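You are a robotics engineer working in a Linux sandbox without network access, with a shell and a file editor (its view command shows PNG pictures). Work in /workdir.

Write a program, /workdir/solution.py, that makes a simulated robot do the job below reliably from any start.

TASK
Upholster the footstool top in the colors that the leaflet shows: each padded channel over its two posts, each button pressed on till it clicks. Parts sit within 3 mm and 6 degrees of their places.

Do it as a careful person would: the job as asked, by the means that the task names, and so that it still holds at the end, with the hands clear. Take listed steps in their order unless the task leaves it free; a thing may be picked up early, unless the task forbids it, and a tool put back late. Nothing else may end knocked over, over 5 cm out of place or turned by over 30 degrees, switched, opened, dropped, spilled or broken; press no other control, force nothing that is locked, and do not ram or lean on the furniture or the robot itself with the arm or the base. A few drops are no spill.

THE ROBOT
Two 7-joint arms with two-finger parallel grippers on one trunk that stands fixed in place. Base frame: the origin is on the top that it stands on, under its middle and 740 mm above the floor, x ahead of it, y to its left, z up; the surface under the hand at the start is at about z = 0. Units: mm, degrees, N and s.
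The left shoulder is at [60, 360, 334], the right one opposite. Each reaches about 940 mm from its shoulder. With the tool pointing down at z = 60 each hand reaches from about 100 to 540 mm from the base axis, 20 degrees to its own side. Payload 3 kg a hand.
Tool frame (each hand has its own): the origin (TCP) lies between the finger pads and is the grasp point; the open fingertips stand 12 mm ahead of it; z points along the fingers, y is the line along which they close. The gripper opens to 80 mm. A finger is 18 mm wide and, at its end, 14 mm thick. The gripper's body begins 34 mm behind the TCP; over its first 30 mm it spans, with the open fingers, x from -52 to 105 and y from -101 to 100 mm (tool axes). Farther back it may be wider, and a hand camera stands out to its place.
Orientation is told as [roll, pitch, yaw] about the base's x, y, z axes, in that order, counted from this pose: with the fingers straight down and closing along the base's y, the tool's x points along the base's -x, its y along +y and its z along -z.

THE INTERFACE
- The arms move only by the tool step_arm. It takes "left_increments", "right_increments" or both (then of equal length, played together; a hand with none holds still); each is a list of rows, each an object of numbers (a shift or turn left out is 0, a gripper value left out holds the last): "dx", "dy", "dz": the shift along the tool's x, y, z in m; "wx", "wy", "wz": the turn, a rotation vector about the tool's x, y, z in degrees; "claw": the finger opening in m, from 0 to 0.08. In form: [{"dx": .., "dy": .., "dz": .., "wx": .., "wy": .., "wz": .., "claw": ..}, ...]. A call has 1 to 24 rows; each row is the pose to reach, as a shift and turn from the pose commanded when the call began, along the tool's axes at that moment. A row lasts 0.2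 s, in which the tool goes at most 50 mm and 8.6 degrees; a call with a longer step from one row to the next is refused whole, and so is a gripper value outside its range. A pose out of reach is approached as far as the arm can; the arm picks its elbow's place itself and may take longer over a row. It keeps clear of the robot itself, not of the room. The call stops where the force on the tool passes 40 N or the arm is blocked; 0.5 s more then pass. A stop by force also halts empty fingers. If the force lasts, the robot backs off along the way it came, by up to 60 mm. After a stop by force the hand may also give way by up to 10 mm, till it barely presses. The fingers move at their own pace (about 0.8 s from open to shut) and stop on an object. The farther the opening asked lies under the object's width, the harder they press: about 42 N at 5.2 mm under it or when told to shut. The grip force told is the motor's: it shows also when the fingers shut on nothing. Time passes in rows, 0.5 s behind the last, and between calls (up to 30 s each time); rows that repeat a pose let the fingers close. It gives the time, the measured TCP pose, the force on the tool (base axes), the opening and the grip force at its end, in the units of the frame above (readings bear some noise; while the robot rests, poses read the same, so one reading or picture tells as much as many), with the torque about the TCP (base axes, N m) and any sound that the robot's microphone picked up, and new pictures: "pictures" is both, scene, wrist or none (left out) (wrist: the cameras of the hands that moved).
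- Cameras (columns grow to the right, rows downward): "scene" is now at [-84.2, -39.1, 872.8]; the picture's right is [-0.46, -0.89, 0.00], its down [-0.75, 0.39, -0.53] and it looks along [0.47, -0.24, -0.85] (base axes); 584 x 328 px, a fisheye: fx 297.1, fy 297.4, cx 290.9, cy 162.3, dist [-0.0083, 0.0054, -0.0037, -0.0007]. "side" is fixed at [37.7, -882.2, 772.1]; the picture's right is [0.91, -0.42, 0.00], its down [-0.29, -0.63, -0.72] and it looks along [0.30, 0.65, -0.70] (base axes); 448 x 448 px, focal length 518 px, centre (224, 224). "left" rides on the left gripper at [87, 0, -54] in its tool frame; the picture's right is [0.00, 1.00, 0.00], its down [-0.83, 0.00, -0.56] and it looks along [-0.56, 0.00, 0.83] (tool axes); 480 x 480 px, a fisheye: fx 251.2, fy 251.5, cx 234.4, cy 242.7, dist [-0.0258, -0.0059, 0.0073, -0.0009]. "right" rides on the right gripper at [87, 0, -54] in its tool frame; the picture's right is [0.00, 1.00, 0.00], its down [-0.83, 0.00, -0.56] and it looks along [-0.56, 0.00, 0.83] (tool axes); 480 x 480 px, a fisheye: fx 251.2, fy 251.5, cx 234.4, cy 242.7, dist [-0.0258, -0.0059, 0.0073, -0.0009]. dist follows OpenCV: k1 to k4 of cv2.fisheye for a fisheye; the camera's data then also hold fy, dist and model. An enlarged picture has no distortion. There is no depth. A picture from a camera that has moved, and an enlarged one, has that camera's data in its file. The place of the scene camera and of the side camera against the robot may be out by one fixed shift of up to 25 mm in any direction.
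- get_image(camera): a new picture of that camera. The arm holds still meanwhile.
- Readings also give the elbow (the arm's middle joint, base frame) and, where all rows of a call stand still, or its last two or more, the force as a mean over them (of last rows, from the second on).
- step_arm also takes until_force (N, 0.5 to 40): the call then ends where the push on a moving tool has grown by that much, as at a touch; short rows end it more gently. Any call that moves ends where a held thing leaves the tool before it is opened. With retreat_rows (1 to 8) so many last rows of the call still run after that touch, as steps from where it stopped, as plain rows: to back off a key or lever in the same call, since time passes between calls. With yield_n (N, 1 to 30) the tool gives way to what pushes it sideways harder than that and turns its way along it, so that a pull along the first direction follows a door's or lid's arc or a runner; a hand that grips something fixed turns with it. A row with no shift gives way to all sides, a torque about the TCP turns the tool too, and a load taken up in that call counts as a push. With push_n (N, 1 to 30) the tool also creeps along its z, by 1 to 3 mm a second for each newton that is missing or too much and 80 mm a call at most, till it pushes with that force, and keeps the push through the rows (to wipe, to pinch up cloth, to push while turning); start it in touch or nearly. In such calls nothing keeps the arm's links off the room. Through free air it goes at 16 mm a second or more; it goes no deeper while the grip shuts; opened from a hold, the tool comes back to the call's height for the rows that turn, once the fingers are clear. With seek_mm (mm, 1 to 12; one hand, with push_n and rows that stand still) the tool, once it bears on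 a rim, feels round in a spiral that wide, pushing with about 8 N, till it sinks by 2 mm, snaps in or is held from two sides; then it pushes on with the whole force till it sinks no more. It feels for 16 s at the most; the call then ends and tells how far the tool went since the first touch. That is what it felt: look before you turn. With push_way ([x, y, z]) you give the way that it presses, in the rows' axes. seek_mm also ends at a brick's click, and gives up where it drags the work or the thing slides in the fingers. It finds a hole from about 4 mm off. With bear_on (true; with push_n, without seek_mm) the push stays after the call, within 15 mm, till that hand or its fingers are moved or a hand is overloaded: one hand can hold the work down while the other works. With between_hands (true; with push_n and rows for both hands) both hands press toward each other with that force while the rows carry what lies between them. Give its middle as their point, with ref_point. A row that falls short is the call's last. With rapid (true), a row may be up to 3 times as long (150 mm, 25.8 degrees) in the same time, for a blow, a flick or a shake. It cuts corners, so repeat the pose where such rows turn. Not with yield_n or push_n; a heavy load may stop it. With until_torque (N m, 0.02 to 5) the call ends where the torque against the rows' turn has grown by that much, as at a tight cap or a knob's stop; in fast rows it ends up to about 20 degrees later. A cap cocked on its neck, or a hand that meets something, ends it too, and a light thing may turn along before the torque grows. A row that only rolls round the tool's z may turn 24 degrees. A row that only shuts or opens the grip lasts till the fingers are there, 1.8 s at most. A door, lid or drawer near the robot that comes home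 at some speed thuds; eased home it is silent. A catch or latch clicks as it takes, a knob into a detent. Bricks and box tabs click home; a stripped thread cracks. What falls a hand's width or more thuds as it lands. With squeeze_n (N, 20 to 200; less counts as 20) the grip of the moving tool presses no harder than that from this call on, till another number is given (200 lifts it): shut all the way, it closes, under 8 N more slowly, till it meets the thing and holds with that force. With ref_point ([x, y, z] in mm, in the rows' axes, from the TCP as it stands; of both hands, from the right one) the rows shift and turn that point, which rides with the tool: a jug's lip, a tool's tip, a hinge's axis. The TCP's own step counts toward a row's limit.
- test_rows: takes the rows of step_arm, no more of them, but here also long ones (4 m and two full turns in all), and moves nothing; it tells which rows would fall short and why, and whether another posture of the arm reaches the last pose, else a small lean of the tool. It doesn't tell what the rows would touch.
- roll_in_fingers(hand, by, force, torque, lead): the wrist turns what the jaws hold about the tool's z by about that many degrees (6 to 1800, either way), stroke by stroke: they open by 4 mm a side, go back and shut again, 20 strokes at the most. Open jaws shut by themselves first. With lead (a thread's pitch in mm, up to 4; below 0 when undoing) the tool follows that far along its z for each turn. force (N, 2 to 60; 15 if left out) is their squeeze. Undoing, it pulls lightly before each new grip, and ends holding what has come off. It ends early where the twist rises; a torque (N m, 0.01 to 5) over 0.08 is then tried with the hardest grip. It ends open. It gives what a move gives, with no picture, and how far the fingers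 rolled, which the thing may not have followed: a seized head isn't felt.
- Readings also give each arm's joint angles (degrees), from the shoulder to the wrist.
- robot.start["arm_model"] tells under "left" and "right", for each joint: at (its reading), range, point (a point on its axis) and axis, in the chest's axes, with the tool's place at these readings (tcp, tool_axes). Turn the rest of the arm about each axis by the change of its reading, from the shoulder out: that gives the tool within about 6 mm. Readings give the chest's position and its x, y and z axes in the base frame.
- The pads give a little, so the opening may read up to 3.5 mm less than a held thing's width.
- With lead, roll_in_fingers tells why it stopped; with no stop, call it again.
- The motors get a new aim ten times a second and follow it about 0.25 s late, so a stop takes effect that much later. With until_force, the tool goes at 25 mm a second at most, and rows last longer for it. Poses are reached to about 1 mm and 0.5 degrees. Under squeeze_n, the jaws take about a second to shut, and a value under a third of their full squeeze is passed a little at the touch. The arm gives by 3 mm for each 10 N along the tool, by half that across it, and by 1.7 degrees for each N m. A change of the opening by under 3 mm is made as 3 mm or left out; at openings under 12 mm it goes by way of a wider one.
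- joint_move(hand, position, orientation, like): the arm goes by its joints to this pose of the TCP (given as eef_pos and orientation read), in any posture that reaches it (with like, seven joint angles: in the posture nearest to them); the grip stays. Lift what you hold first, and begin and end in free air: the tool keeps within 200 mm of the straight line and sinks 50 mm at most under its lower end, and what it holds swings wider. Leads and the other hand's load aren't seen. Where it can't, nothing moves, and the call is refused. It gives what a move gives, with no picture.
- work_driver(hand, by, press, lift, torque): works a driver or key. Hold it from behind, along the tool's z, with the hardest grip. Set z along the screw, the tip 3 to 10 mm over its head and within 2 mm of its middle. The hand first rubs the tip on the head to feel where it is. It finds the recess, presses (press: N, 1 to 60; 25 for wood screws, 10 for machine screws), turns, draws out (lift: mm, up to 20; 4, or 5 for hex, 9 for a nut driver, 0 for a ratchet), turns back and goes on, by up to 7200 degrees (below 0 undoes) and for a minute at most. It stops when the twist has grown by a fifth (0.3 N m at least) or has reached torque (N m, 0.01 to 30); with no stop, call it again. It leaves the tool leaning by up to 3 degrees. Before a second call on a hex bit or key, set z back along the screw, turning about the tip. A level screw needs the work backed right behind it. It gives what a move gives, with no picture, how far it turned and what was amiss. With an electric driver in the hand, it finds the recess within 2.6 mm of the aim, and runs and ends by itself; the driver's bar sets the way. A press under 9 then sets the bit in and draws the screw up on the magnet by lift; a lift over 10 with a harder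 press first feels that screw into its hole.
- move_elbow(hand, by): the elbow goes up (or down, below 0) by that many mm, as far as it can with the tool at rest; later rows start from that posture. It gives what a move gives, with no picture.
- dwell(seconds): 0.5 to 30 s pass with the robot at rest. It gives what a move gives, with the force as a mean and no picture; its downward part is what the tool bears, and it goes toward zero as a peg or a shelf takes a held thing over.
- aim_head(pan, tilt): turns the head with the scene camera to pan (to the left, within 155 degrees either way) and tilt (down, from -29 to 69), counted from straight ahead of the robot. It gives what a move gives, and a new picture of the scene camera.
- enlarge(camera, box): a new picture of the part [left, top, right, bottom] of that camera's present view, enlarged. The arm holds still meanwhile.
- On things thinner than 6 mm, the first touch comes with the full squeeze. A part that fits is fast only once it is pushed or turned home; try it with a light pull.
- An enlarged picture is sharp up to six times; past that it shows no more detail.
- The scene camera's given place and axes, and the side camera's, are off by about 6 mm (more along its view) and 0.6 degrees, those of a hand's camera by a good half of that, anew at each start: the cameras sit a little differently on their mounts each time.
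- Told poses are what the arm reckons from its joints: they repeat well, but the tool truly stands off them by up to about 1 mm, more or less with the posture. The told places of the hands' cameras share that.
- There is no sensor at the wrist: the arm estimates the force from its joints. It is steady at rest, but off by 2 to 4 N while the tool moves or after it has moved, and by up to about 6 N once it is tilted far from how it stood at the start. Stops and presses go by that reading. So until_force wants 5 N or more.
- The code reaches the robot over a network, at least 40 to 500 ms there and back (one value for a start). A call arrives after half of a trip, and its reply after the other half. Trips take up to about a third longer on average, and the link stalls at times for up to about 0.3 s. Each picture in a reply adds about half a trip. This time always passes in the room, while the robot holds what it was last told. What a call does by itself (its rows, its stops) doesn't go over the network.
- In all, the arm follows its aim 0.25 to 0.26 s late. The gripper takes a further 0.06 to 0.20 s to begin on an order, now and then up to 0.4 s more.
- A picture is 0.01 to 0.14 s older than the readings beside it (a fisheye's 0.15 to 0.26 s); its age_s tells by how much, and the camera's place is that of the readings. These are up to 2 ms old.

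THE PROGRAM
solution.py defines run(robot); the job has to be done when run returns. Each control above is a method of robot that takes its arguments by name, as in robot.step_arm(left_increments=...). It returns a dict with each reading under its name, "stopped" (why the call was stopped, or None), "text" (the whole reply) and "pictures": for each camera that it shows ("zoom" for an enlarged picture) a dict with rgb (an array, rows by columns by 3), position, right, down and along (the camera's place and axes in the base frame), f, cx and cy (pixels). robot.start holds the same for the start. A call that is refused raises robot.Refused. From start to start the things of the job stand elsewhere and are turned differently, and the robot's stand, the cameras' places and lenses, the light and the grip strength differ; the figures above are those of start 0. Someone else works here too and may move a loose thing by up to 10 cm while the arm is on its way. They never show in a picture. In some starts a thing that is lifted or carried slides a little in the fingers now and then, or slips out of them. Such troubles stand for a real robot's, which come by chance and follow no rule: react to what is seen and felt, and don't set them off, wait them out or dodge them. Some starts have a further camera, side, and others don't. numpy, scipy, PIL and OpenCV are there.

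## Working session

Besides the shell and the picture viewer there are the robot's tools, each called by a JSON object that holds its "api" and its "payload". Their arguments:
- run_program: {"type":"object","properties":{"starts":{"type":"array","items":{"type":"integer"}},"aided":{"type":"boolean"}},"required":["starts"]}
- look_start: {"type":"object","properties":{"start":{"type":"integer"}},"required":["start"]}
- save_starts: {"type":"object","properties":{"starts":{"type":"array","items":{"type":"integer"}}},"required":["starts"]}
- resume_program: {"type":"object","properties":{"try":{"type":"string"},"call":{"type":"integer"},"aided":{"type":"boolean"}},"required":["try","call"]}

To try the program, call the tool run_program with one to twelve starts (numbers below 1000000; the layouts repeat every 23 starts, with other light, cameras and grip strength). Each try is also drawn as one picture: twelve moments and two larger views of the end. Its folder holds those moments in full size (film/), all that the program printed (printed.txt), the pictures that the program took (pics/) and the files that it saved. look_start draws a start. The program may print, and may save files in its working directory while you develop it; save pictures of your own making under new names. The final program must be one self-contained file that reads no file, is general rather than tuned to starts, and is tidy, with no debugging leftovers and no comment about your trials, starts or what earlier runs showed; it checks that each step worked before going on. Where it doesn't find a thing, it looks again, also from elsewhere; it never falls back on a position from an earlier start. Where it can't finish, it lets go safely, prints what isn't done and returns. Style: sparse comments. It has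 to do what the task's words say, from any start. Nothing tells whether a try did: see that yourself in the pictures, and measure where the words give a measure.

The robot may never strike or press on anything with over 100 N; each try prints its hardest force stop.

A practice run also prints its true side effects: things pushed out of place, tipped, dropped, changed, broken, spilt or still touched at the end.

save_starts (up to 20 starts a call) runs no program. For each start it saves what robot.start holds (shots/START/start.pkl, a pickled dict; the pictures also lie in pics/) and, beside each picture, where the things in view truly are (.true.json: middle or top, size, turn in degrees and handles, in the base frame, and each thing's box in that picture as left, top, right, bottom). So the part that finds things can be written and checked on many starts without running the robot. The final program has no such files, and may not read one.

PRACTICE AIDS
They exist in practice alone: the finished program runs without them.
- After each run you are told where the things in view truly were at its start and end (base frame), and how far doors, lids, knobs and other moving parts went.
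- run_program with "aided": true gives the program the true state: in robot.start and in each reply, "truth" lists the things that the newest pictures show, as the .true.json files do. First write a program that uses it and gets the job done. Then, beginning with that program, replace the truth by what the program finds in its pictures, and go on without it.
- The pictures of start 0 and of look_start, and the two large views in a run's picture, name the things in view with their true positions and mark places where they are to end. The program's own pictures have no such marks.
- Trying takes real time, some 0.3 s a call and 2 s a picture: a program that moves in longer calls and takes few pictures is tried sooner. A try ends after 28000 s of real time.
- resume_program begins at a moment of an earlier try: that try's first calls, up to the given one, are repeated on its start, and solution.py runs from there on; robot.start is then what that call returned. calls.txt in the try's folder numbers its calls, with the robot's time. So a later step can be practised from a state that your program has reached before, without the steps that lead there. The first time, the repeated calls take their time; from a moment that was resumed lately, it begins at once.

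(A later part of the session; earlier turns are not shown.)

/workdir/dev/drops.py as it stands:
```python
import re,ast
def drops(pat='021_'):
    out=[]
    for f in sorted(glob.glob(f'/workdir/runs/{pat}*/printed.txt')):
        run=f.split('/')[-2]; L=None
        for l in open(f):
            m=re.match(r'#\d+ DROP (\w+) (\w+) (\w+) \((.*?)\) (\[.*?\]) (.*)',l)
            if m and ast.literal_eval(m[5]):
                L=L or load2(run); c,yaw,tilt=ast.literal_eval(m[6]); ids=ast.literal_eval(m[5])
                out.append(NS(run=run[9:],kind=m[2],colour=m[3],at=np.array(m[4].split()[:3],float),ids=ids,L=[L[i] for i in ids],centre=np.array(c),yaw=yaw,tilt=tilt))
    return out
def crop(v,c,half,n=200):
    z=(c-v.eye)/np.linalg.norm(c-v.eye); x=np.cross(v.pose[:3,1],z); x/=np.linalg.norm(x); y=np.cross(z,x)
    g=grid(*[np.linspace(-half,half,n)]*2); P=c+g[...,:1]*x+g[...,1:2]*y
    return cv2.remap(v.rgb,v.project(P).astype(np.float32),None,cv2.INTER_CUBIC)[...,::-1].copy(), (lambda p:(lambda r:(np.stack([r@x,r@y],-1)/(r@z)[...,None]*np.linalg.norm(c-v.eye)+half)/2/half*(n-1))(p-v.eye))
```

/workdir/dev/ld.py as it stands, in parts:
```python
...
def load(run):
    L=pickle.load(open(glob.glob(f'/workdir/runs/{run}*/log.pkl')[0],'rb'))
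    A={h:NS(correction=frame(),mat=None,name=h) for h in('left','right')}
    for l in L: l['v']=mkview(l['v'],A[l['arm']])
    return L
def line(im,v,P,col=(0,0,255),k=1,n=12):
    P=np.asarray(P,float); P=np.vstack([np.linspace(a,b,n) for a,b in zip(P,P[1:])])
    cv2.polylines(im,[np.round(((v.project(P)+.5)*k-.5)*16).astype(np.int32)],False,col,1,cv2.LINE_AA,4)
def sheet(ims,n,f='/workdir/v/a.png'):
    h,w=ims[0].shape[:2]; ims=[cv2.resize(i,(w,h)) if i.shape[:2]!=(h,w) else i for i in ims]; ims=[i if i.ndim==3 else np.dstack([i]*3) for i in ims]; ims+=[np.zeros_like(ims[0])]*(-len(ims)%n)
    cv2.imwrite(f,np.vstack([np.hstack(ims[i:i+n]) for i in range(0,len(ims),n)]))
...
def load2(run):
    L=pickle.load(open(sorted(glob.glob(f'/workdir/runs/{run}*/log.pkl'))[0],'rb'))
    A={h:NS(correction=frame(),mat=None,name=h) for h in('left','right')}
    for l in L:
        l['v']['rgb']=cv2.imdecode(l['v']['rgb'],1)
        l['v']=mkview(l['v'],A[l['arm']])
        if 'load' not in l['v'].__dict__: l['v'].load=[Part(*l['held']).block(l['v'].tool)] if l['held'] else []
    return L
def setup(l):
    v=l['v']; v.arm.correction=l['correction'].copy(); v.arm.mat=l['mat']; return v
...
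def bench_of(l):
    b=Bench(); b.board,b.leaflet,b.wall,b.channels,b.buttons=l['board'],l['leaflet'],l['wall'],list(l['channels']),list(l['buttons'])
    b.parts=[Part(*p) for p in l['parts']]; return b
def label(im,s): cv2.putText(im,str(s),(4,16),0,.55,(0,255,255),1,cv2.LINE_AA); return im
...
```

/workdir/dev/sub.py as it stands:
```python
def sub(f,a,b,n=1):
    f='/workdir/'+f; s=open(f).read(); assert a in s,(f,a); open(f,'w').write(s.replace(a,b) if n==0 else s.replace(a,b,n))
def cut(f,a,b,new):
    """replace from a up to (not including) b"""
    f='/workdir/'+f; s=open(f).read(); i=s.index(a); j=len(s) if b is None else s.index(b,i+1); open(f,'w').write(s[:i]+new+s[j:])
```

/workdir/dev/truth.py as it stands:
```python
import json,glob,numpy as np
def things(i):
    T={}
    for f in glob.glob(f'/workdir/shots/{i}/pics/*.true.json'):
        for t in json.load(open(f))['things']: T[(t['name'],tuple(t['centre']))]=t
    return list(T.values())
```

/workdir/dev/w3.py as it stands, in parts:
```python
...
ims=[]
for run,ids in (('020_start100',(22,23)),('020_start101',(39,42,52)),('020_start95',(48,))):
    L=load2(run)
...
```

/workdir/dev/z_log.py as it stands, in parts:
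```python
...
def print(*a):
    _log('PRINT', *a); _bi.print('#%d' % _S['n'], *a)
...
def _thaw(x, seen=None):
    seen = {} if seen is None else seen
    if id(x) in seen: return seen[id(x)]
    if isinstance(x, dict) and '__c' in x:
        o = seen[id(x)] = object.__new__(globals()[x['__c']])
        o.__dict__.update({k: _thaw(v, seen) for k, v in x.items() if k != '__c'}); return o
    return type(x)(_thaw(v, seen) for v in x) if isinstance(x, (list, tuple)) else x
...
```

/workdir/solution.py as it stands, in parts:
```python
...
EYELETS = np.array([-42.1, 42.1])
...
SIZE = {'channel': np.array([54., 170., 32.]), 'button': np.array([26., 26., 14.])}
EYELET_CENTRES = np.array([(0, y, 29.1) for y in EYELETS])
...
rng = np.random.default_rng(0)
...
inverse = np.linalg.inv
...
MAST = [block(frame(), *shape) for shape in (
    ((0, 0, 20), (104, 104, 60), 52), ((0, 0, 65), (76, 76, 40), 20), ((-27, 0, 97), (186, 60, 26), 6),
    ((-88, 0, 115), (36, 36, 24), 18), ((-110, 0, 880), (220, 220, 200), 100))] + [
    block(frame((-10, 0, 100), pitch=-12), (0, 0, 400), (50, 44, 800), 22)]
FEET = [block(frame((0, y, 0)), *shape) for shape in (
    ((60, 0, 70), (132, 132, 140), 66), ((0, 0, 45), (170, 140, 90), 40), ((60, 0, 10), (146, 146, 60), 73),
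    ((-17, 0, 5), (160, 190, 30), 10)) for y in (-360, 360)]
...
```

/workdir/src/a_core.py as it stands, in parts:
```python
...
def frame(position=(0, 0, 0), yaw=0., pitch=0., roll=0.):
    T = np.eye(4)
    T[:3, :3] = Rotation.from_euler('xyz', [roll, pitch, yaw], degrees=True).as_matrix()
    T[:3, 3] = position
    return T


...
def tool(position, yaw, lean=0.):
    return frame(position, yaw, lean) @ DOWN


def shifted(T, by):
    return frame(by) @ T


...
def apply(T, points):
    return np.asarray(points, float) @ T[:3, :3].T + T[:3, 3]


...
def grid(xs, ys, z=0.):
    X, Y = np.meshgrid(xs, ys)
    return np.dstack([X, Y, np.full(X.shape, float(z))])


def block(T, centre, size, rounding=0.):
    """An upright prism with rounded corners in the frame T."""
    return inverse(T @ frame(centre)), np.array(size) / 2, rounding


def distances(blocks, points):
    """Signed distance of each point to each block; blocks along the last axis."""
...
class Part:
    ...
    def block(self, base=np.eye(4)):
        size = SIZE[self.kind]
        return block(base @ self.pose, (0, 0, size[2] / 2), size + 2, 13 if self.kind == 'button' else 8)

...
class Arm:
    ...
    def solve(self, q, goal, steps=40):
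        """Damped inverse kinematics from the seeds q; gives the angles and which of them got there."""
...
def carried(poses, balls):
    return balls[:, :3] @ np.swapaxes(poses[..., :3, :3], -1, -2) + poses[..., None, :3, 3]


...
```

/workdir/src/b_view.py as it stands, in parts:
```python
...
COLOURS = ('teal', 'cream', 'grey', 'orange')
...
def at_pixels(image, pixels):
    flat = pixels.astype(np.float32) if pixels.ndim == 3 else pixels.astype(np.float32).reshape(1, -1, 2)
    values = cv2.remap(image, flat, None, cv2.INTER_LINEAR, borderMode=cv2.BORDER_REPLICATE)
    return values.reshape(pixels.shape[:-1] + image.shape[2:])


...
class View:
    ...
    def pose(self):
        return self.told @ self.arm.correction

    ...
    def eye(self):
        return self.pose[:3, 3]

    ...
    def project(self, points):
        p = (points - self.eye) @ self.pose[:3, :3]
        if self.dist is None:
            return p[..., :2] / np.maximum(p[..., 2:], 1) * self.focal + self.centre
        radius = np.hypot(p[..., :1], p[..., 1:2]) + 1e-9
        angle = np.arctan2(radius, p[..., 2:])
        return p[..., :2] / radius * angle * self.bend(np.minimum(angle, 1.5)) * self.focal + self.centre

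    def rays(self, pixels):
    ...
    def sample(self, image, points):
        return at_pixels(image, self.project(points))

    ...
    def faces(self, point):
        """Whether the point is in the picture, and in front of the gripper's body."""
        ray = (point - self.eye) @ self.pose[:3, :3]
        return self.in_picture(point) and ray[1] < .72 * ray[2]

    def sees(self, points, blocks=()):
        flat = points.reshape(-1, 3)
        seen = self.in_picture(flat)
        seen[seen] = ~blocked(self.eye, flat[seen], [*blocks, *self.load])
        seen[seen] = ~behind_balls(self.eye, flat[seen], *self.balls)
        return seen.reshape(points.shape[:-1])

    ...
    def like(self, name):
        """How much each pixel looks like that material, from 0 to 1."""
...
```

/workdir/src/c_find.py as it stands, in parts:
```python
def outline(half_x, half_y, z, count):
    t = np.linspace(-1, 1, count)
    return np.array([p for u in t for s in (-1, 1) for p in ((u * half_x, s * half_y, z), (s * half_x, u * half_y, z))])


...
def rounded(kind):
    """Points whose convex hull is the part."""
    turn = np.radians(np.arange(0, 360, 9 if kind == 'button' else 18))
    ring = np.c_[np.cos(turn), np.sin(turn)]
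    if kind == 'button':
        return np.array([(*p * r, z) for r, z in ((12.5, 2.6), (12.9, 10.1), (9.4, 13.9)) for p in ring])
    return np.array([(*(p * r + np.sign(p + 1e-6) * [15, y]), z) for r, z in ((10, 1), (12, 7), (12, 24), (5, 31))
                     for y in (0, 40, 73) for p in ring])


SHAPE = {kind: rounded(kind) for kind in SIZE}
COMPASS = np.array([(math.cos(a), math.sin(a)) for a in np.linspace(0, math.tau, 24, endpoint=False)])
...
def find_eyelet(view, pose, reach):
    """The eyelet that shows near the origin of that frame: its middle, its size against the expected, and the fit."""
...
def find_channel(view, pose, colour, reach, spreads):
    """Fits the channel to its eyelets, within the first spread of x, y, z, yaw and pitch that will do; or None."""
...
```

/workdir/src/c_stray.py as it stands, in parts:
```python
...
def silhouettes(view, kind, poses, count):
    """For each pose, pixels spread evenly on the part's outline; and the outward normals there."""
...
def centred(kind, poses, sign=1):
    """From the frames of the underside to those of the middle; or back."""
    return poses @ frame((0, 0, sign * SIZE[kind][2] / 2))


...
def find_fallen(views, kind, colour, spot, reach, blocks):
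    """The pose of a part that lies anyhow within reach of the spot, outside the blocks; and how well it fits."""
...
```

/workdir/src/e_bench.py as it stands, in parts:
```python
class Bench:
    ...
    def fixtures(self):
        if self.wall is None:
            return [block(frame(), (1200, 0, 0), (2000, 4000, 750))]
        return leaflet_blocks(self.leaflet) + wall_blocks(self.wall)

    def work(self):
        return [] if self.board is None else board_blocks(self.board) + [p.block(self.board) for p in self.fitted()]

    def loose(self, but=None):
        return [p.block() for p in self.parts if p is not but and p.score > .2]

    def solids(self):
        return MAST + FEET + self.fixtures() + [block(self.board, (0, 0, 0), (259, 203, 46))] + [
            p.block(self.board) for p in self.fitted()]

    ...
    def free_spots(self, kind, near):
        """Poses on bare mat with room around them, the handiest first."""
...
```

```bash
cd /workdir && export OMP_NUM_THREADS=1 OPENBLAS_NUM_THREADS=1; cat > dev/w9.py <<'E'
exec(open('/workdir/dev/ld.py').read()); exec(open('/workdir/dev/drops.py').read())
A=drops(); D=[d for d in A if d.kind==sys.argv[1]]
if sys.argv[1]=='channel':
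    L=load2('020_start101'); D.append(NS(run='101',kind='channel',colour='cream',at=np.array([350,-110,90]),L=[L[i] for i in(39,42,52)],centre=np.array([373,-98,59]),yaw=-102,tilt=41))
    L=load2('020_start100'); D.append(NS(run='100',kind='channel',colour='teal',at=np.array([330,-110,90]),L=[L[i] for i in(22,23)],centre=np.array([361,-93,22]),yaw=52,tilt=15))
ims=[];ims2=[]
for n,d in enumerate(D):
    if len(sys.argv)>2 and str(n) not in sys.argv[2:]: continue
    if len(d.L)<2: continue
    V=[setup(l) for l in d.L]; b=bench_of(d.L[0]); blocks=MAST+FEET+b.fixtures()+b.work()
    for t in [t for l in d.L for t in l['truth']]:
        if ('button' in t['name'] or 'chan' in t['name']) and np.linalg.norm(t['centre']-d.centre)>5:
            if t['tilt']<8 or 'button' in t['name']: blocks.append(block(frame(t['centre'],t['yaw']),(0,0,0),np.maximum(t['size'],26*(t['tilt']>8))+2,8))
    if d.kind=='button':
        for e in A:
            if e.run==d.run and e.kind=='channel':
                if not hasattr(e,'P'): e.P=find_fallen([setup(l) for l in e.L],'channel',e.colour,e.centre,40,MAST+FEET+bench_of(e.L[0]).work())[0]
                blocks.append(Part('channel','',e.P).block())
    V=[setup(l) for l in d.L]
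    t=time.time(); P,s=find_fallen(V,d.kind,d.colour,d.at,140,blocks); t=time.time()-t
    if P is None: print(n,'none'); continue
    P2,s2=find_fallen(V,d.kind,d.colour,d.at,140,blocks+[block(centred(d.kind,P),(0,0,0),SIZE[d.kind]+(8,8,14),8)])
    print(n,d.run,d.colour,len(V),'score %.2f next %.2f'%(s,s2),'err',(centred(d.kind,P)[:3,3]-d.centre).round(1),'tilt %d/%d'%(np.degrees(np.arccos(P[2,2])),d.tilt),'z',d.centre[2],'%.1fs'%t)
    for Q,out in ((P,ims),(P2,ims2)):
      if Q is not None:
        for v in (V*3)[:3]:
            im,f=crop(v,centred(d.kind,Q)[:3,3],24 if d.kind=='button' else 100,110 if d.kind=='button' else 250)
            px=silhouettes(v,d.kind,Q[None],40)[0][0]
            for p in f(v.eye+v.rays(px)): cv2.circle(im,tuple(np.round(p).astype(int)),1,(0,0,255),-1)
            out.append(label(im,n))
sheet(ims,12 if sys.argv[1]=='button' else 6,'/workdir/v/%s.png'%sys.argv[1][0]); sheet(ims2,12 if sys.argv[1]=='button' else 6,'/workdir/v/%s2.png'%sys.argv[1][0])
E
python3 dev/w9.py button
```

```text
0 102 cream 3 score 0.55 next 0.37 err [-1.5  0.   2.2] tilt 83/90 z 13.0 1.2s
1 102 orange 3 score 0.58 next 0.26 err [0.8 0.3 0. ] tilt 0/8 z 55.0 1.1s
2 102 grey 2 score 0.40 next 0.43 err [ 25.8   7.9 -28.2] tilt 100/16 z 87.0 0.7s
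3 102 teal 3 score 0.55 next 0.33 err [ 0.4 -0.1  1.5] tilt 179/180 z 7.0 1.1s
4 102 grey 3 score 0.48 next 0.38 err [-0.2  0.   0.3] tilt 179/0 z 7.0 1.1s
5 104 orange 3 score 0.55 next 0.24 err [-0.2  0.2 -1. ] tilt 0/0 z 7.0 1.1s
6 104 grey 3 score 0.56 next 0.43 err [-0.8  1.7  3.4] tilt 39/180 z 21.0 1.1s
8 104 teal 3 score 0.47 next 0.34 err [-0.2  0.6 -0.8] tilt 0/0 z 7.0 1.1s
9 104 grey 3 score 0.58 next 0.38 err [-0.2  1.   0.3] tilt 27/27 z 54.0 1.1s
10 104 orange 3 score 0.60 next 0.25 err [-0.7  0.5  2.2] tilt 179/180 z 7.0 1.1s
11 108 cream 3 score 0.66 next 0.41 err [ 0.5 -0.1  2.4] tilt 179/180 z 7.0 1.1s
12 108 orange 3 score 0.51 next 0.27 err [0.7 0.7 2.9] tilt 179/180 z 21.0 1.2s
13 108 grey 3 score 0.47 next 0.33 err [ 1.4 -1.8 -0. ] tilt 0/0 z 7.0 1.1s
14 108 cream 3 score 0.59 next 0.39 err [ 0.5  0.6 -0.1] tilt 0/0 z 7.0 1.1s
15 108 teal 3 score 0.40 next 0.31 err [-0.7  1.7  2.5] tilt 25/12 z 56.0 1.2s
16 108 grey 3 score 0.49 next 0.28 err [ 0.5 -0.6 -0.5] tilt 179/0 z 53.0 1.1s
17 108 orange 2 score 0.55 next 0.34 err [-0.1 -0.1  2.4] tilt 179/180 z 7.0 0.7s
18 109 cream 3 score 0.59 next 0.41 err [-0.5  0.9  2.5] tilt 179/180 z 7.0 1.1s
19 109 orange 3 score 0.50 next 0.25 err [-2.6 -1.3  1.1] tilt 100/90 z 13.0 1.1s
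20 109 grey 3 score 0.48 next 0.30 err [ 0.3 -0.5 -0.4] tilt 179/0 z 7.0 1.1s
21 109 cream 3 score 0.60 next 0.22 err [-0.3  0.   2.4] tilt 179/180 z 7.0 1.0s
22 109 teal 3 score 0.44 next 0.22 err [-1.2 -2.   1. ] tilt 100/101 z 13.0 1.1s
23 109 grey 3 score 0.37 next 0.33 err [147.8  95.7   6.9] tilt 100/90 z 13.0 1.0s
```

View /workdir/v/b2.png

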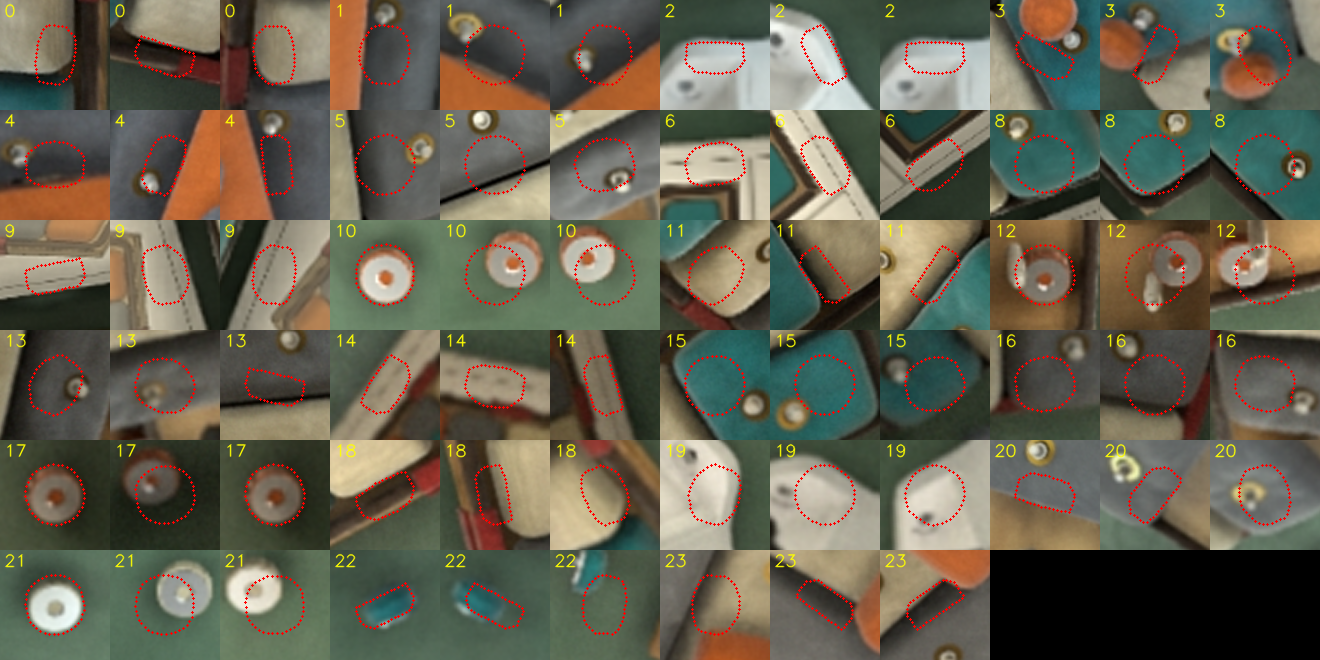

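```bash
cd /workdir && export OMP_NUM_THREADS=1 OPENBLAS_NUM_THREADS=1; cat > src/c_stray.py <<'E'


def unit(vectors):
    return vectors / (np.linalg.norm(vectors, axis=-1, keepdims=True) + 1e-9)


def ring(radius, z, every=3):
    return np.c_[radius * COMPASS[::every], np.full(len(COMPASS) // every, z)]


HULL = {'channel': SHAPE['channel'], 'button': np.r_[SHAPE['button'], ring(11.5, .3, 1)]}
# Points on the faces, their outward normals, and whether they are of metal.
FACES = {'channel': [(grid((-14, 14), np.linspace(-70, 70, 6), z).reshape(-1, 3), (0, 0, n), False)
                     for z, n in ((31, 1), (0, -1))]
         + [(grid([27 * n], np.linspace(-66, 66, 7), 15).reshape(-1, 3), (n, 0, 0), False) for n in (-1, 1)],
         'button': [(np.r_[ring(7, 14), ring(2, 14, 6)], (0, 0, 1), False), (ring(13, 6, 2), ring(1, 0, 2), False),
                    (ring(8, 0), (0, 0, -1), True), (ring(.1, 4, 8), (0, 0, -1), False)]}
# Middles of round marks, the radii inside and outside their edges, the way they face, and whether there is an edge.
MARKS = {'channel': [((0, y, z), radii, n, True) for y in EYELETS for z, n in ((29.1, 1), (0, -1))
                     for radii in ((5.8, 9.2), (1.5, 11))],
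         'button': [((0, 0, 0), (1.5, 6.5), -1, True), ((0, 0, 14), (1.5, 6.5), 1, False)]}


def silhouettes(view, kind, poses, count):
    """For each pose, pixels spread evenly on the part's outline; and the outward normals there."""
    points = carried(poses, HULL[kind]) - view.eye
    along = unit(points.mean(1))
    right = unit(np.cross(view.pose[:3, 1], along))
    flat = points.astype(np.float32) @ np.stack([right, np.cross(along, right), along], -1).astype(np.float32)
    flat = flat[..., :2] / flat[..., 2:]
    rows, outermost = np.arange(len(poses))[:, None], (COMPASS.astype(np.float32) @ flat.transpose(0, 2, 1)).argmax(-1)
    corners, flat = points[rows, outermost], flat[rows, outermost]
    lengths = np.linalg.norm(np.roll(flat, -1, 1) - flat, axis=-1) + 1e-9
    ends = lengths.cumsum(1)
    marks = ends[:, -1:] * (np.arange(count) + .5) / count
    leg = (marks[..., None] > ends[:, None]).sum(-1)
    back = ((ends[rows, leg] - marks) / lengths[rows, leg])[..., None]
    pixels = view.project(view.eye + back * corners[rows, leg] + (1 - back) * corners[rows, (leg + 1) % len(COMPASS)])
    return pixels, unit(np.roll(pixels, -1, 1) - np.roll(pixels, 1, 1))[..., ::-1] * (1, -1)


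def contrast(a, b):
    step = np.linalg.norm(a - b, axis=-1)
    return step / (step + .06)


def likeness(view, kind, colour, poses, blur=1.):
    """For each pose, how well the part's outline, faces and marks agree with the picture."""
    pixels, normals = silhouettes(view, kind, poses, 40 if kind == 'channel' else 20)
    tones, eyes = cv2.GaussianBlur(view.tones, (0, 0), .6 * blur), carried(inverse(poses), view.eye[None])
    deep, inner, outer = (at_pixels(tones, pixels + side * blur * normals) for side in (-2.6, -1, 1))
    shown = at_pixels(view.clear, pixels)
    edges = np.log(np.maximum(contrast(inner, outer) - .3 * contrast(deep, inner), 0) + .05)
    edges = np.exp(((edges * shown).sum(1) - 1.5) / (shown.sum(1) + .5))
    cloth, area = 0, 1e-3
    for points, normal, metal in FACES[kind]:
        world = carried(poses, points)
        weights = np.maximum(0, (unit(eyes - points) * normal).sum(-1) - .1) * view.sample(view.clear, world)
        cloth = cloth + (weights * view.sample(view.like('metal' if metal else colour), world)).sum(1)
        area = area + weights.sum(1)
    marks, facing = .15, .3
    for middle, radii, side, sharp in MARKS[kind]:
        edge = contrast(*(view.sample(tones, carried(poses, middle + ring(r, 0))) for r in radii))
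        weight = np.maximum(0, side * unit(eyes[:, 0] - middle)[:, 2] - .3)
        marks, facing = marks + weight * (edge if sharp else .75 - edge).mean(1), facing + weight
    return edges * (.25 + .75 * cloth / area) * (.5 + marks / facing)


def centred(kind, poses, sign=1):
    """From the frames of the underside to those of the middle; or back."""
    return poses @ frame((0, 0, sign * SIZE[kind][2] / 2))


def likely_places(views, kind, colour, spot, reach, blocks):
    """Frames in which a patch of the part's size and colour stands out."""
    step, levels = (3, (9, 23, 37, 54)) if kind == 'button' else (9, (18, 32, 46, 60, 74))
    ticks = np.arange(-reach, reach, step)
    spots = np.concatenate([grid(ticks + spot[0], ticks + spot[1], z) for z in levels])
    cloths = [view.clear * np.maximum(view.like(colour), view.like('metal') * (kind == 'button')) for view in views]
    spots = spots[np.mean([view.sample(cv2.blur(cloth, (5, 5)), spots) for view, cloth in zip(views, cloths)], 0) > .45]
    if not len(spots):
        return []
    gaps = np.concatenate([distances(blocks, chunk).min(1) for chunk in np.array_split(spots, 1 + len(spots) // 4000)])
    spots = spots[(gaps > 4) & (np.minimum(gaps, spots[:, 2]) < (18 if kind == 'button' else 60))]
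    if kind == 'button':
        inner, outer, turns = np.r_[ring(5, 0, 4), [(0, 0, 0)]], ring(19, 0, 2), [frame()]
    else:
        inner, outer = grid((-11, 11), (-68, -22, 22, 68)).reshape(-1, 3), outline(40, 100, 0, 4) * (1, .9, 1)
        turns = [frame(yaw=yaw, roll=roll) for yaw in range(0, 180, 12) for roll in (0, -25, 25)]
    poses, scores = [], []
    for turn in turns if len(spots) else ():
        score = 0
        for view, cloth in zip(views, cloths):
            inside, outside = (view.project(spots[:, None] + apply(turn, points)) for points in (inner, outer))
            around = contrast(np.median(at_pixels(view.tones, inside), 1, keepdims=True), at_pixels(view.tones, outside))
            score = score + at_pixels(cloth, inside).mean(1) ** 2 * np.exp(np.log(around + .02).mean(1))
        best = np.argsort(-score)[:3000 // len(turns)]
        poses, scores = poses + [shifted(turn, p) for p in spots[best]], scores + list(score[best])
    chosen = []
    for k in np.argsort(scores)[::-1]:
        marks = apply(poses[k], inner[[0, -1]])
        if len(chosen) < 12 and all(np.abs(marks - apply(T, inner[[0, -1]])).max() > 14 for T in chosen):
            chosen.append(poses[k])
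    return chosen


def find_fallen(views, kind, colour, spot, reach, supports, fixtures):
    """The pose of a part that lies anyhow within reach of the spot, and how well it fits."""
    def fit(middles, blur):
        poses = centred(kind, middles, -1)
        seen = np.array([view.sees(middles[:, :3, 3], supports + fixtures) for view in views])
        fits = np.array([likeness(view, kind, colour, poses, blur) for view in views])
        points = carried(poses, HULL[kind][::7])
        gaps = np.minimum(distances(supports, points).min(-1), points[..., 2])
        sunk = np.maximum(0, -2 - np.minimum(gaps, distances(fixtures, points).min(-1))).mean(1)
        tipping = np.abs(np.degrees(np.arccos(poses[:, 2, 2:3].clip(-1, 1))) - (0, 90, 101, 180)).min(1)
        odd = .1 * sunk + .015 * np.maximum(0, gaps.min(1) - 2) + (kind == 'button') * .06 * tipping / (tipping + 15)
        return (fits * seen).sum(0) / np.maximum(seen.sum(0), .8 * len(views)) - odd

    if kind == 'button':
        turns = [frame(), frame(roll=180)] + [frame(yaw=yaw, roll=roll) for yaw in range(0, 360, 45) for roll in (35, 90)]
        spread = np.array([2, 2, 3, 14, 14, 0])
    else:
        turns, spread = [frame(pitch=roll) for roll in range(0, 360, 30)], np.array([4, 7, 5, 5, 12, 4])
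    places = likely_places(views, kind, colour, spot, reach, supports + fixtures)
    if not places:
        return None, 0
    best, family = np.array([place @ turn for place in places for turn in turns]), None
    for share, blur, kept in ([(1, 2.5, 80), (1, 2.5, 50)] + [(.7, 2, 30)] * 3 + [(.4, 1.3, 16)] * 4
                              + [(.2, 1, 8)] * 4 + [(.1, 1, 3)] * 2):
        count = max(8, 500 // len(best))
        noise = share * spread * rng.standard_normal((len(best), count, 6)) * (rng.random((len(best), count, 6)) < .6)
        noise[:, 0] = 0
        steps = np.tile(np.eye(4), (len(best) * count, 1, 1))
        steps[:, :3, :3] = Rotation.from_rotvec(noise[..., 3:].reshape(-1, 3), degrees=True).as_matrix()
        steps[:, :3, 3] = noise[..., :3].reshape(-1, 3)
        tries = np.repeat(best, count, 0) @ steps
        scores = fit(tries, blur).reshape(len(best), count)
        order = np.argsort(-scores.max(1))[:kept]
        best = tries[order * count + scores.argmax(1)[order]]
    return centred(kind, best[0], -1), scores.max()
E
python3 - <<'E'
exec(open('/workdir/dev/sub.py').read())
sub('dev/w9.py',"blocks=MAST+FEET+b.fixtures()+b.work()","blocks=b.work(); fix=MAST+FEET+b.fixtures()")
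sub('dev/w9.py',"40,MAST+FEET+bench_of(e.L[0]).work())","40,bench_of(e.L[0]).work(),fix)")
sub('dev/w9.py',"140,blocks);","140,blocks,fix);")
sub('dev/w9.py',"140,blocks+[","140,blocks,fix+[")
sub('dev/w9.py',"for t in [t for l in d.L for t in l['truth']]:","for t in d.L[-1]['truth']+[t for l in d.L for t in l['truth']]+[dict(name='button',centre=e.centre,yaw=0,tilt=e.tilt,size=[26,26,14]) for e in A[:A.index(d)] if e.run==d.run and e.kind=='button' and e.centre[2]<10] if d.kind=='button' else d.L[-1]['truth']:")
sub('dev/w9.py',"A.index(d)","[e is d for e in A].index(True)")
E
python3 dev/w9.py button; python3 dev/w9.py channel
```

```text
0 102 cream 3 score 0.51 next 0.34 err [-1.6 -0.1  1.4] tilt 89/90 z 13.0 1.4s
1 102 orange 3 score 0.53 next 0.24 err [-0.1  0.7 -2.5] tilt 0/8 z 55.0 1.4s
2 102 grey 2 score 0.38 next 0.48 err [ 84.3 -41.5 -29. ] tilt 89/16 z 87.0 1.0s
3 102 teal 3 score 0.69 next 0.33 err [0.5 0.1 1.8] tilt 179/180 z 7.0 1.6s
4 102 grey 3 score 0.48 next 0.35 err [-0.3  0.3  1. ] tilt 0/0 z 7.0 1.5s
5 104 orange 3 score 0.52 next 0.21 err [-0.1  0.5 -0.7] tilt 0/0 z 7.0 1.5s
6 104 grey 3 score 0.68 next 0.30 err [0.1 0.6 0.7] tilt 179/180 z 21.0 1.5s
8 104 teal 3 score 0.46 next 0.28 err [ 0.8 -0.9  0.9] tilt 98/0 z 7.0 1.7s
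9 104 grey 3 score 0.59 next 0.29 err [-0.1  1.   0.8] tilt 29/27 z 54.0 1.5s
10 104 orange 3 score 0.77 next 0.11 err [-0.7  0.5  1.6] tilt 179/180 z 7.0 1.5s
11 108 cream 3 score 0.74 next 0.35 err [ 0.4 -0.1  1.9] tilt 179/180 z 7.0 1.5s
12 108 orange 3 score 0.62 next 0.28 err [0.7 0.6 2.1] tilt 177/180 z 21.0 1.6s
13 108 grey 3 score 0.48 next 0.31 err [ 1.4 -1.5  0.4] tilt 0/0 z 7.0 1.5s
14 108 cream 3 score 0.58 next 0.33 err [0.5 0.1 0.6] tilt 0/0 z 7.0 1.5s
15 108 teal 3 score 0.39 next 0.30 err [ 3.9 -1.   1.9] tilt 89/12 z 56.0 1.5s
16 108 grey 3 score 0.50 next 0.30 err [ 0.3 -0.5 -0.2] tilt 0/0 z 53.0 1.5s
17 108 orange 2 score 0.68 next 0.27 err [-0.6 -0.1  1.1] tilt 176/180 z 7.0 0.9s
18 109 cream 3 score 0.68 next 0.40 err [-0.7  0.9  1.9] tilt 179/180 z 7.0 1.5s
19 109 orange 3 score 0.48 next 0.42 err [-2.1 -1.   2. ] tilt 101/90 z 13.0 1.5s
20 109 grey 3 score 0.50 next 0.25 err [ 0.4 -0.8 -0.3] tilt 0/0 z 7.0 1.4s
21 109 cream 3 score 0.71 next 0.10 err [-0.3  0.1  2. ] tilt 179/180 z 7.0 1.4s
22 109 teal 3 score 0.42 next 0.19 err [-0.8 -1.4  0.5] tilt 101/101 z 13.0 1.4s
23 109 grey 3 score 0.50 next 0.30 err [-0.9  1.4  1.7] tilt 90/90 z 13.0 1.5s
0 102 orange 3 score 0.62 next 0.12 err [1.2 1.1 0.4] tilt 45/41 z 58.0 1.6s
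1 103 teal 2 score 0.57 next 0.20 err [ -0.4  -2.6 -10. ] tilt 144/39 z 51.0 1.2s
2 103 cream 3 score 0.92 next 0.15 err [ 0.   0.3 -2.7] tilt 0/0 z 16.0 1.7s
3 103 grey 3 score 0.77 next 0.14 err [ 2.9  0.5 -2.9] tilt 145/34 z 52.0 1.8s
4 104 orange 3 score 0.69 next 0.13 err [-1.4  2.9 -2.7] tilt 150/34 z 28.0 1.7s
5 108 orange 3 score 0.79 next 0.18 err [-0.6  1.   5.5] tilt 6/180 z 16.0 1.7s
6 109 orange 3 score 0.74 next 0.04 err [ 0.6  0.3 -1.9] tilt 5/6 z 63.0 1.8s
7 101 cream 3 score 0.86 next 0.19 err [ 0.4  0.8 -1.5] tilt 43/41 z 59 1.9s
8 100 teal 2 score 0.79 next 0.26 err [-0.3 -0.1  0.4] tilt 154/15 z 22 1.2s
```

```bash
cd /workdir && export OMP_NUM_THREADS=1 OPENBLAS_NUM_THREADS=1; cat > dev/y1.py <<'E'
exec(open('/workdir/dev/ld.py').read()); exec(open('/workdir/dev/drops.py').read())
D=[d for d in drops() if d.kind=='channel']
ims=[]
for n in (2,5):
    d=D[n]; V=[setup(l) for l in d.L]
    P=frame((*d.centre[:2],0),d.yaw)
    for c in EYELET_CENTRES:
        A=np.zeros((3,3)); b=np.zeros(3); S=[]
        for v in V:
            p,size,score=find_eyelet(v,P@frame(c),9); r=unit(p-v.eye); M=np.eye(3)-np.outer(r,r); A+=M; b+=M@v.eye; S.append((round(size,2),round(score,2),round(np.linalg.norm(p-v.eye))))
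            ims.append(label(crop(v,apply(P,c),30,250)[0],n))
        print(n,apply(inverse(P),np.linalg.solve(A,b)).round(1),S)
sheet(ims,6)
# z of upright channels at close sights
for run in ('020_start94','020_start95','020_start100','020_start101','021_start102','021_start103','021_start104','021_start108','021_start109','019_start43','019_start47','019_start49','019_start55'):
    L=load2(run); out=[]
    for l in L:
        if l['tag'].endswith('pick/sight') and l['truth']:
            v=setup(l); t=min(l['truth'],key=lambda t:np.linalg.norm(np.subtract(t['centre'],v.tool[:3,3])))
            if 'chan' in t['name'] and t['tilt']<2:
                P=frame((*t['centre'][:2],0),t['yaw'])
                col=max(COLOURS,key=lambda c:v.sample(v.like(c),apply(P,grid((-15,15),(-60,-20,20,60),30))).mean())
                Q=find_channel(v,P,col,6,[(6,6,6,3,.1)]); k=sum(bool(v.faces(apply(P,c))) for c in EYELET_CENTRES)
                out.append('%d/%d:%s'%(v.tool[2,3],k,'-' if Q is None else '%.1f'%Q[2,3]))
    print(run,*out)
E
python3 dev/y1.py
```

```text
2 [  0.1 -42.3  28.8] [(np.float64(0.95), np.float64(0.91), 263), (np.float64(0.95), np.float64(0.96), 244), (np.float64(0.98), np.float64(0.96), 299)]
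2 [ 0.2 41.8 28.8] [(np.float64(0.98), np.float64(0.97), 231), (np.float64(0.98), np.float64(0.94), 256), (np.float64(0.8), np.float64(0.92), 328)]
5 [  0.9 -41.9  33.3] [(np.float64(1.03), np.float64(0.95), 271), (np.float64(1.03), np.float64(0.96), 218), (np.float64(0.85), np.float64(0.93), 287)]
5 [ 0.2 42.1 33.6] [(np.float64(1.0), np.float64(0.96), 232), (np.float64(1.03), np.float64(0.96), 210), (np.float64(0.8), np.float64(0.8), 280)]
020_start94 105/2:-0.3 56/2:-0.0 106/2:-0.5 56/2:-0.2 105/2:-0.1 55/2:-0.6 106/2:-0.0 55/2:0.0
020_start95 105/2:0.4 56/2:0.3 106/2:-0.5 55/2:-0.4 105/2:-0.1 56/2:0.0 106/2:-0.1 55/2:0.1 105/2:0.0 56/2:0.0 105/2:-0.4 55/2:0.2
020_start100 105/2:-0.4 55/2:0.0 106/2:-0.3 56/2:0.1 105/2:-0.1 56/2:0.1 106/2:-0.1 55/2:0.1 105/2:-0.5 105/2:-0.4 56/2:-0.2 106/2:-0.4 56/2:-0.2 106/2:0.0 56/2:-0.2 106/2:-0.4 55/2:-0.2 106/2:-0.4 56/2:0.0 106/2:-0.4 56/2:-0.2 105/2:0.0 56/2:0.2 106/2:0.0 55/2:-0.2 106/2:0.0 55/2:-0.2
020_start101 105/2:0.1 55/2:0.0 106/2:0.0 55/2:-0.0 111/2:-0.1 106/2:-0.5 55/2:-0.2 105/2:-0.1 56/2:0.5 111/2:0.0 55/2:0.0 94/2:- 94/2:- 94/2:-7.9
021_start102 105/2:0.0 110/2:0.1 56/2:0.2 106/2:-0.5 56/2:-0.1 105/2:-0.1 56/2:0.7 105/2:-0.4 55/2:0.2 106/2:0.3 55/2:0.4
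021_start103 105/2:0.0 56/2:0.2 106/2:-0.1 55/2:-0.1 106/2:-0.1 55/2:0.0 53/2:0.0
021_start104 105/2:0.4 56/2:0.2 110/2:-0.1 105/2:0.3 56/2:0.2 105/2:0.4 56/2:0.5 106/2:0.8 56/2:0.9
021_start108 105/2:0.4 56/2:0.4 105/2:0.2 56/2:0.4 105/2:0.3 56/2:0.7 106/2:0.2 56/2:0.7
021_start109 106/2:0.0 56/2:0.2 106/2:-0.1 55/2:-0.2 106/2:-0.1 55/2:-0.2 106/2:-0.5 55/2:-0.2 106/2:-0.4 56/2:0.0
019_start43
019_start47
019_start49
019_start55
```

View /workdir/v/a.png

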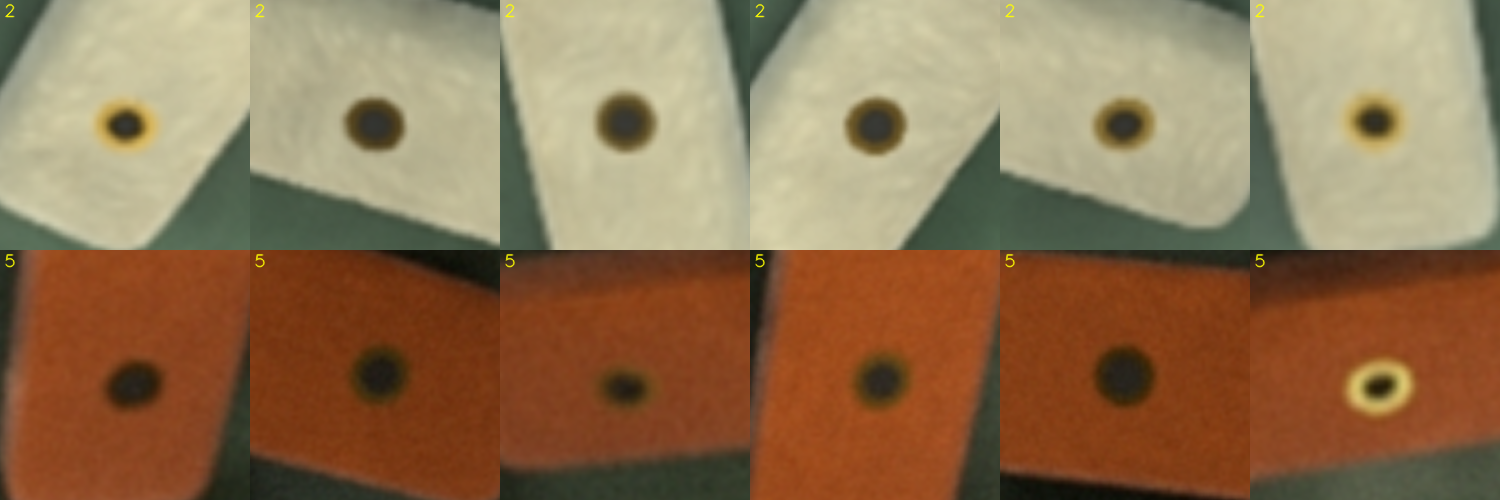

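```bash
cd /workdir && export OMP_NUM_THREADS=1 OPENBLAS_NUM_THREADS=1; cat > dev/y2.py <<'E'
exec(open('/workdir/dev/ld.py').read()); exec(open('/workdir/dev/drops.py').read())
D=[d for d in drops() if d.kind=='channel']
S=[]
def add(l,P,w=1):
    v=setup(l); v2=NS(eye=v.eye.copy(),pose=v.pose.copy(),tones=v.tones,clear=v.clear,l=l); S.append((v2,P,w))
for l in D[5].L: add(l,frame((*D[5].centre[:2],0),D[5].yaw)@frame((.5,0,32),pitch=180),4)
for run in ('020_start94','020_start95','021_start102','021_start103','021_start109'):
    for l in load2(run)[8:40]:
        v=setup(l)
        for t in l['truth'] or []:
            if 'chan' in t['name'] and t['tilt']<2 and t['centre'][2]<17 and not l['held']:
                P=frame((*t['centre'][:2],0),t['yaw']); d=np.linalg.norm(v.eye-P[:3,3])
                if d<330 and v.sees(apply(P,outline(32,90,10,4)),bench_of(l).solids() if l['wall'] is not None else []).all():
                    Q=None
                    for c in COLOURS:
                        Q=find_channel(v,P,c,4,[(3,3,.1,1,.1)]) if Q is None else Q
                    if Q is not None: add(l,Q)
print(len(S))
def hull(x):
    turn=np.radians(np.arange(0,360,18)); R=np.c_[np.cos(turn),np.sin(turn)]
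    return np.array([(*(p*r+np.sign(p+1e-6)*[w-r,l-r]),z) for w,l,r,z in x.reshape(-1,4) for p in R])
def score(x):
    HULL['channel']=hull(x); s=0
    for v2,P,w in S:
        v=setup(v2.l); px,n=silhouettes(v,'channel',P[None],80)
        a,b=(at_pixels(v2.tones,px+k*n) for k in(-.6,.6)); d=np.linalg.norm(a-b,axis=-1); s+=w*np.sqrt(d).mean()
    return s-.0005*np.abs(x-x0).sum()
x0=np.array([25,83,10,1, 27,85,12,7, 27,85,12,24, 20,78,5,31.]); x=x0.copy(); best=score(x); print(best)
for step in (2,1,1,1,.5,.5):
    for i in range(len(x)):
        for sg in (1,-1):
            for _ in range(4):
                y=x.copy(); y[i]+=sg*step; s=score(y)
                if s>best and y[i//4*4+2]>1: x,best=y,s
                else: break
    print(best,x.reshape(-1,4).tolist())
E
python3 dev/y2.py
```

```text
63
22.665435791015625
26.235739791870117 [[27.0, 85.0, 8.0, 3.0], [27.0, 85.0, 10.0, 7.0], [27.0, 85.0, 20.0, 22.0], [20.0, 78.0, 9.0, 31.0]]
27.246487976074217 [[28.0, 85.0, 8.0, 4.0], [27.0, 86.0, 13.0, 7.0], [27.0, 86.0, 16.0, 22.0], [20.0, 77.0, 8.0, 31.0]]
27.44140266418457 [[28.0, 85.0, 8.0, 4.0], [27.0, 86.0, 13.0, 7.0], [27.0, 85.0, 14.0, 21.0], [20.0, 77.0, 7.0, 31.0]]
27.711687591552735 [[28.0, 85.0, 8.0, 4.0], [27.0, 86.0, 13.0, 7.0], [27.0, 85.0, 12.0, 21.0], [20.0, 77.0, 8.0, 31.0]]
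27.842441513061523 [[27.5, 85.0, 8.0, 3.5], [26.5, 86.0, 13.0, 8.0], [27.0, 85.5, 12.0, 21.0], [20.0, 77.5, 9.5, 31.0]]
27.875276657104493 [[27.5, 85.0, 8.5, 3.5], [26.5, 86.0, 13.0, 8.0], [27.0, 85.5, 12.0, 21.0], [20.0, 77.5, 9.5, 31.0]]
```

```bash
cd /workdir && export OMP_NUM_THREADS=1 OPENBLAS_NUM_THREADS=1; python3 - <<'E'
exec(open('/workdir/dev/sub.py').read())
sub('src/c_find.py','''    return np.array([(*(p * r + np.sign(p + 1e-6) * [15, y]), z) for r, z in ((10, 1), (12, 7), (12, 24), (5, 31))
                     for y in (0, 40, 73) for p in ring])''','''    return np.array([(*(p * r + np.sign(p + 1e-6) * [x, y]), z) for p in ring for x, y, r, z in (
        (12, 69, 8, 0), (18, 76, 9, 3.5), (15, 73.5, 12, 21), (11, 68, 9, 31))])''')
sub('src/c_stray.py','''HULL = {'channel': SHAPE['channel'], 'button': np.r_[SHAPE['button'], ring(11.5, .3, 1)]}''',
'''HULL = {'channel': SHAPE['channel'], 'button': np.r_[SHAPE['button'], ring(11.5, .3, 1)]}
SKIN = {'channel': np.r_[SHAPE['channel'][::3], grid((-22, 0, 22), (-45, -15, 15, 45), 2).reshape(-1, 3),
                         grid((-24, 24), (-45, -15, 15, 45), 20).reshape(-1, 3), grid([0], (-45, 0, 45), 31)[:, 0]],
        'button': HULL['button'][::7]}''')
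sub('src/c_stray.py',"HULL[kind][::7])","SKIN[kind])")
sub('src/c_stray.py',"((29.1, 1), (0, -1))","((29.1, 1), (-1.3, -1))")
sub('src/c_stray.py',"((5.8, 9.2), (1.5, 11))","((5.8, 8.8), (1.5, 11))")
E
python3 dev/w9.py channel
```

```text
0 102 orange 3 score 0.64 next 0.09 err [ 1.2  0.6 -0.4] tilt 41/41 z 58.0 1.6s
1 103 teal 2 score 0.57 next 0.19 err [-0.9 -2.3 -5. ] tilt 37/39 z 51.0 1.3s
2 103 cream 3 score 0.93 next 0.12 err [-0.2  0.2 -0.6] tilt 3/0 z 16.0 1.7s
3 103 grey 3 score 0.78 next 0.08 err [ 0.4 -0.6 -1. ] tilt 34/34 z 52.0 1.7s
4 104 orange 3 score 0.70 next 0.11 err [-0.2  0.7  0.3] tilt 33/34 z 28.0 1.7s
5 108 orange 3 score 0.78 next 0.17 err [-0.3  1.2  1.6] tilt 176/180 z 16.0 1.6s
6 109 orange 3 score 0.74 next 0.07 err [0.5 0.1 0. ] tilt 6/6 z 63.0 1.7s
7 101 cream 3 score 0.83 next 0.18 err [ 0.1  0.7 -1. ] tilt 42/41 z 59 1.8s
8 100 teal 2 score 0.79 next 0.18 err [-1.5 -2.1  5.3] tilt 16/15 z 22 1.3s
```

```bash
cd /workdir && export OMP_NUM_THREADS=1 OPENBLAS_NUM_THREADS=1; grep -n "no room" -B14 runs/020_start100/trace.txt | cut -c1-200; cat > dev/y3.py <<'E'
exec(open('/workdir/dev/ld.py').read())
exec(open('/workdir/dev/z_log.py').read().split('def _plain')[1].join(['def _plain','']).split('Job.recover = _rc')[0])
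ims=[]
for run,ks in (('020_start100',None),('021_start103',None),('020_start94',None)):
    S=pickle.load(open(f'/workdir/runs/{run}/snaps.pkl','rb')); ks=sorted(S)
    for k in (ks[2],ks[4],ks[len(ks)//2]):
        j=_thaw(pickle.loads(S[k])); b=j.bench
        im=np.zeros((500,700,3),np.uint8); px=lambda p:(int(350-p[1]*.42),int(380-p[0]*.42))
        d=distances(b.solids(),b.CELLS).min(1); e=distances(b.loose(),b.CELLS).min(1) if b.loose() else d*0+9
        for c,ba,u,dd,ee in zip(b.CELLS,b.bare,b.unseen,d,e): cv2.circle(im,px(c),4,(255,0,0) if dd<0 else (0,255,255) if ee<0 else (0,200,0) if ba else (0,0,255) if u<.9 else (70,70,70),-1)
        F_=b.free_spots('channel',b.board[:3,3])
        for P in F_[:120:3]: cv2.line(im,px(apply(P,(0,-60,0))),px(apply(P,(0,60,0))),(255,255,255))
        ims.append(label(im,'%s %d n=%d'%(run,k,len(F_))))
sheet([cv2.resize(i,None,fx=.75,fy=.75,interpolation=cv2.INTER_AREA) for i in ims],3)
E
python3 dev/y3.py
```

```text
17-  52   92.1   view 13 (216.8 -220.3 135.0 y-159.9 t0.0)
18-  52   92.1  calibrate -> (4.0 0.2 -4.2 y0.1 t0.4)(254.4 -206.7 -0.0 y-129.5 t0.0)
19-  56  111.0  view 14 (426.5 -195.9 239.8 y28.0 t14.9)
20-  56  111.0 get_bearings -> [(426.2 -38.5 0.0 y-41.3 t0.0) (562.8 116.7 0.0 y-44.9 t0.0) (254.4 -206.7 -0.0 y-129.5 t0.0)](['teal', 'cream', 'grey', 'orange'], ['cream', 'cream', 'orange', 'orange'
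21-  56  111.0 lay_channel 0
22-  56  111.0  pick right teal channel(100.6 -76.7 0.0 y127.6 t0.0)0.70 grip15/60/0 way0.4(148.1 -40.1 31.0 y37.6 t15.0)[0.0, 0.0, 50.0][72.0, -1.0, -0.0, 159.0, 15.0, 35.0, 21.0]
23-  57  117.2   enter right way0.4(148.1 -40.1 31.0 y37.6 t15.0)[0.0, 0.0, 50.0][72.0, -1.0, -0.0, 159.0, 15.0, 35.0, 21.0]
24-  61  121.2    view 15 (152.9 -36.3 105.1 y37.3 t14.8)
25-  61  121.2   sight -> teal channel(99.3 -73.8 0.0 y127.6 t0.0)2.50
26-  63  124.5    view 16 (152.9 -33.5 55.1 y37.7 t15.1)
27-  63  124.5   sight -> teal channel(99.7 -73.7 0.0 y127.5 t0.0)2.50
28-  66  129.6   view 17 (146.1 -37.2 31.3 y37.8 t15.1)
29-  66  129.6   check_load -> teal channel(49.5 0.1 45.5 y89.8 t15.0)1.00
30-  67  132.2  set_down right (-84.8 0.0 14.0 y-0.0 t0.0)
31:  67  132.2 PRINT there is no room to lay the teal channel down
```

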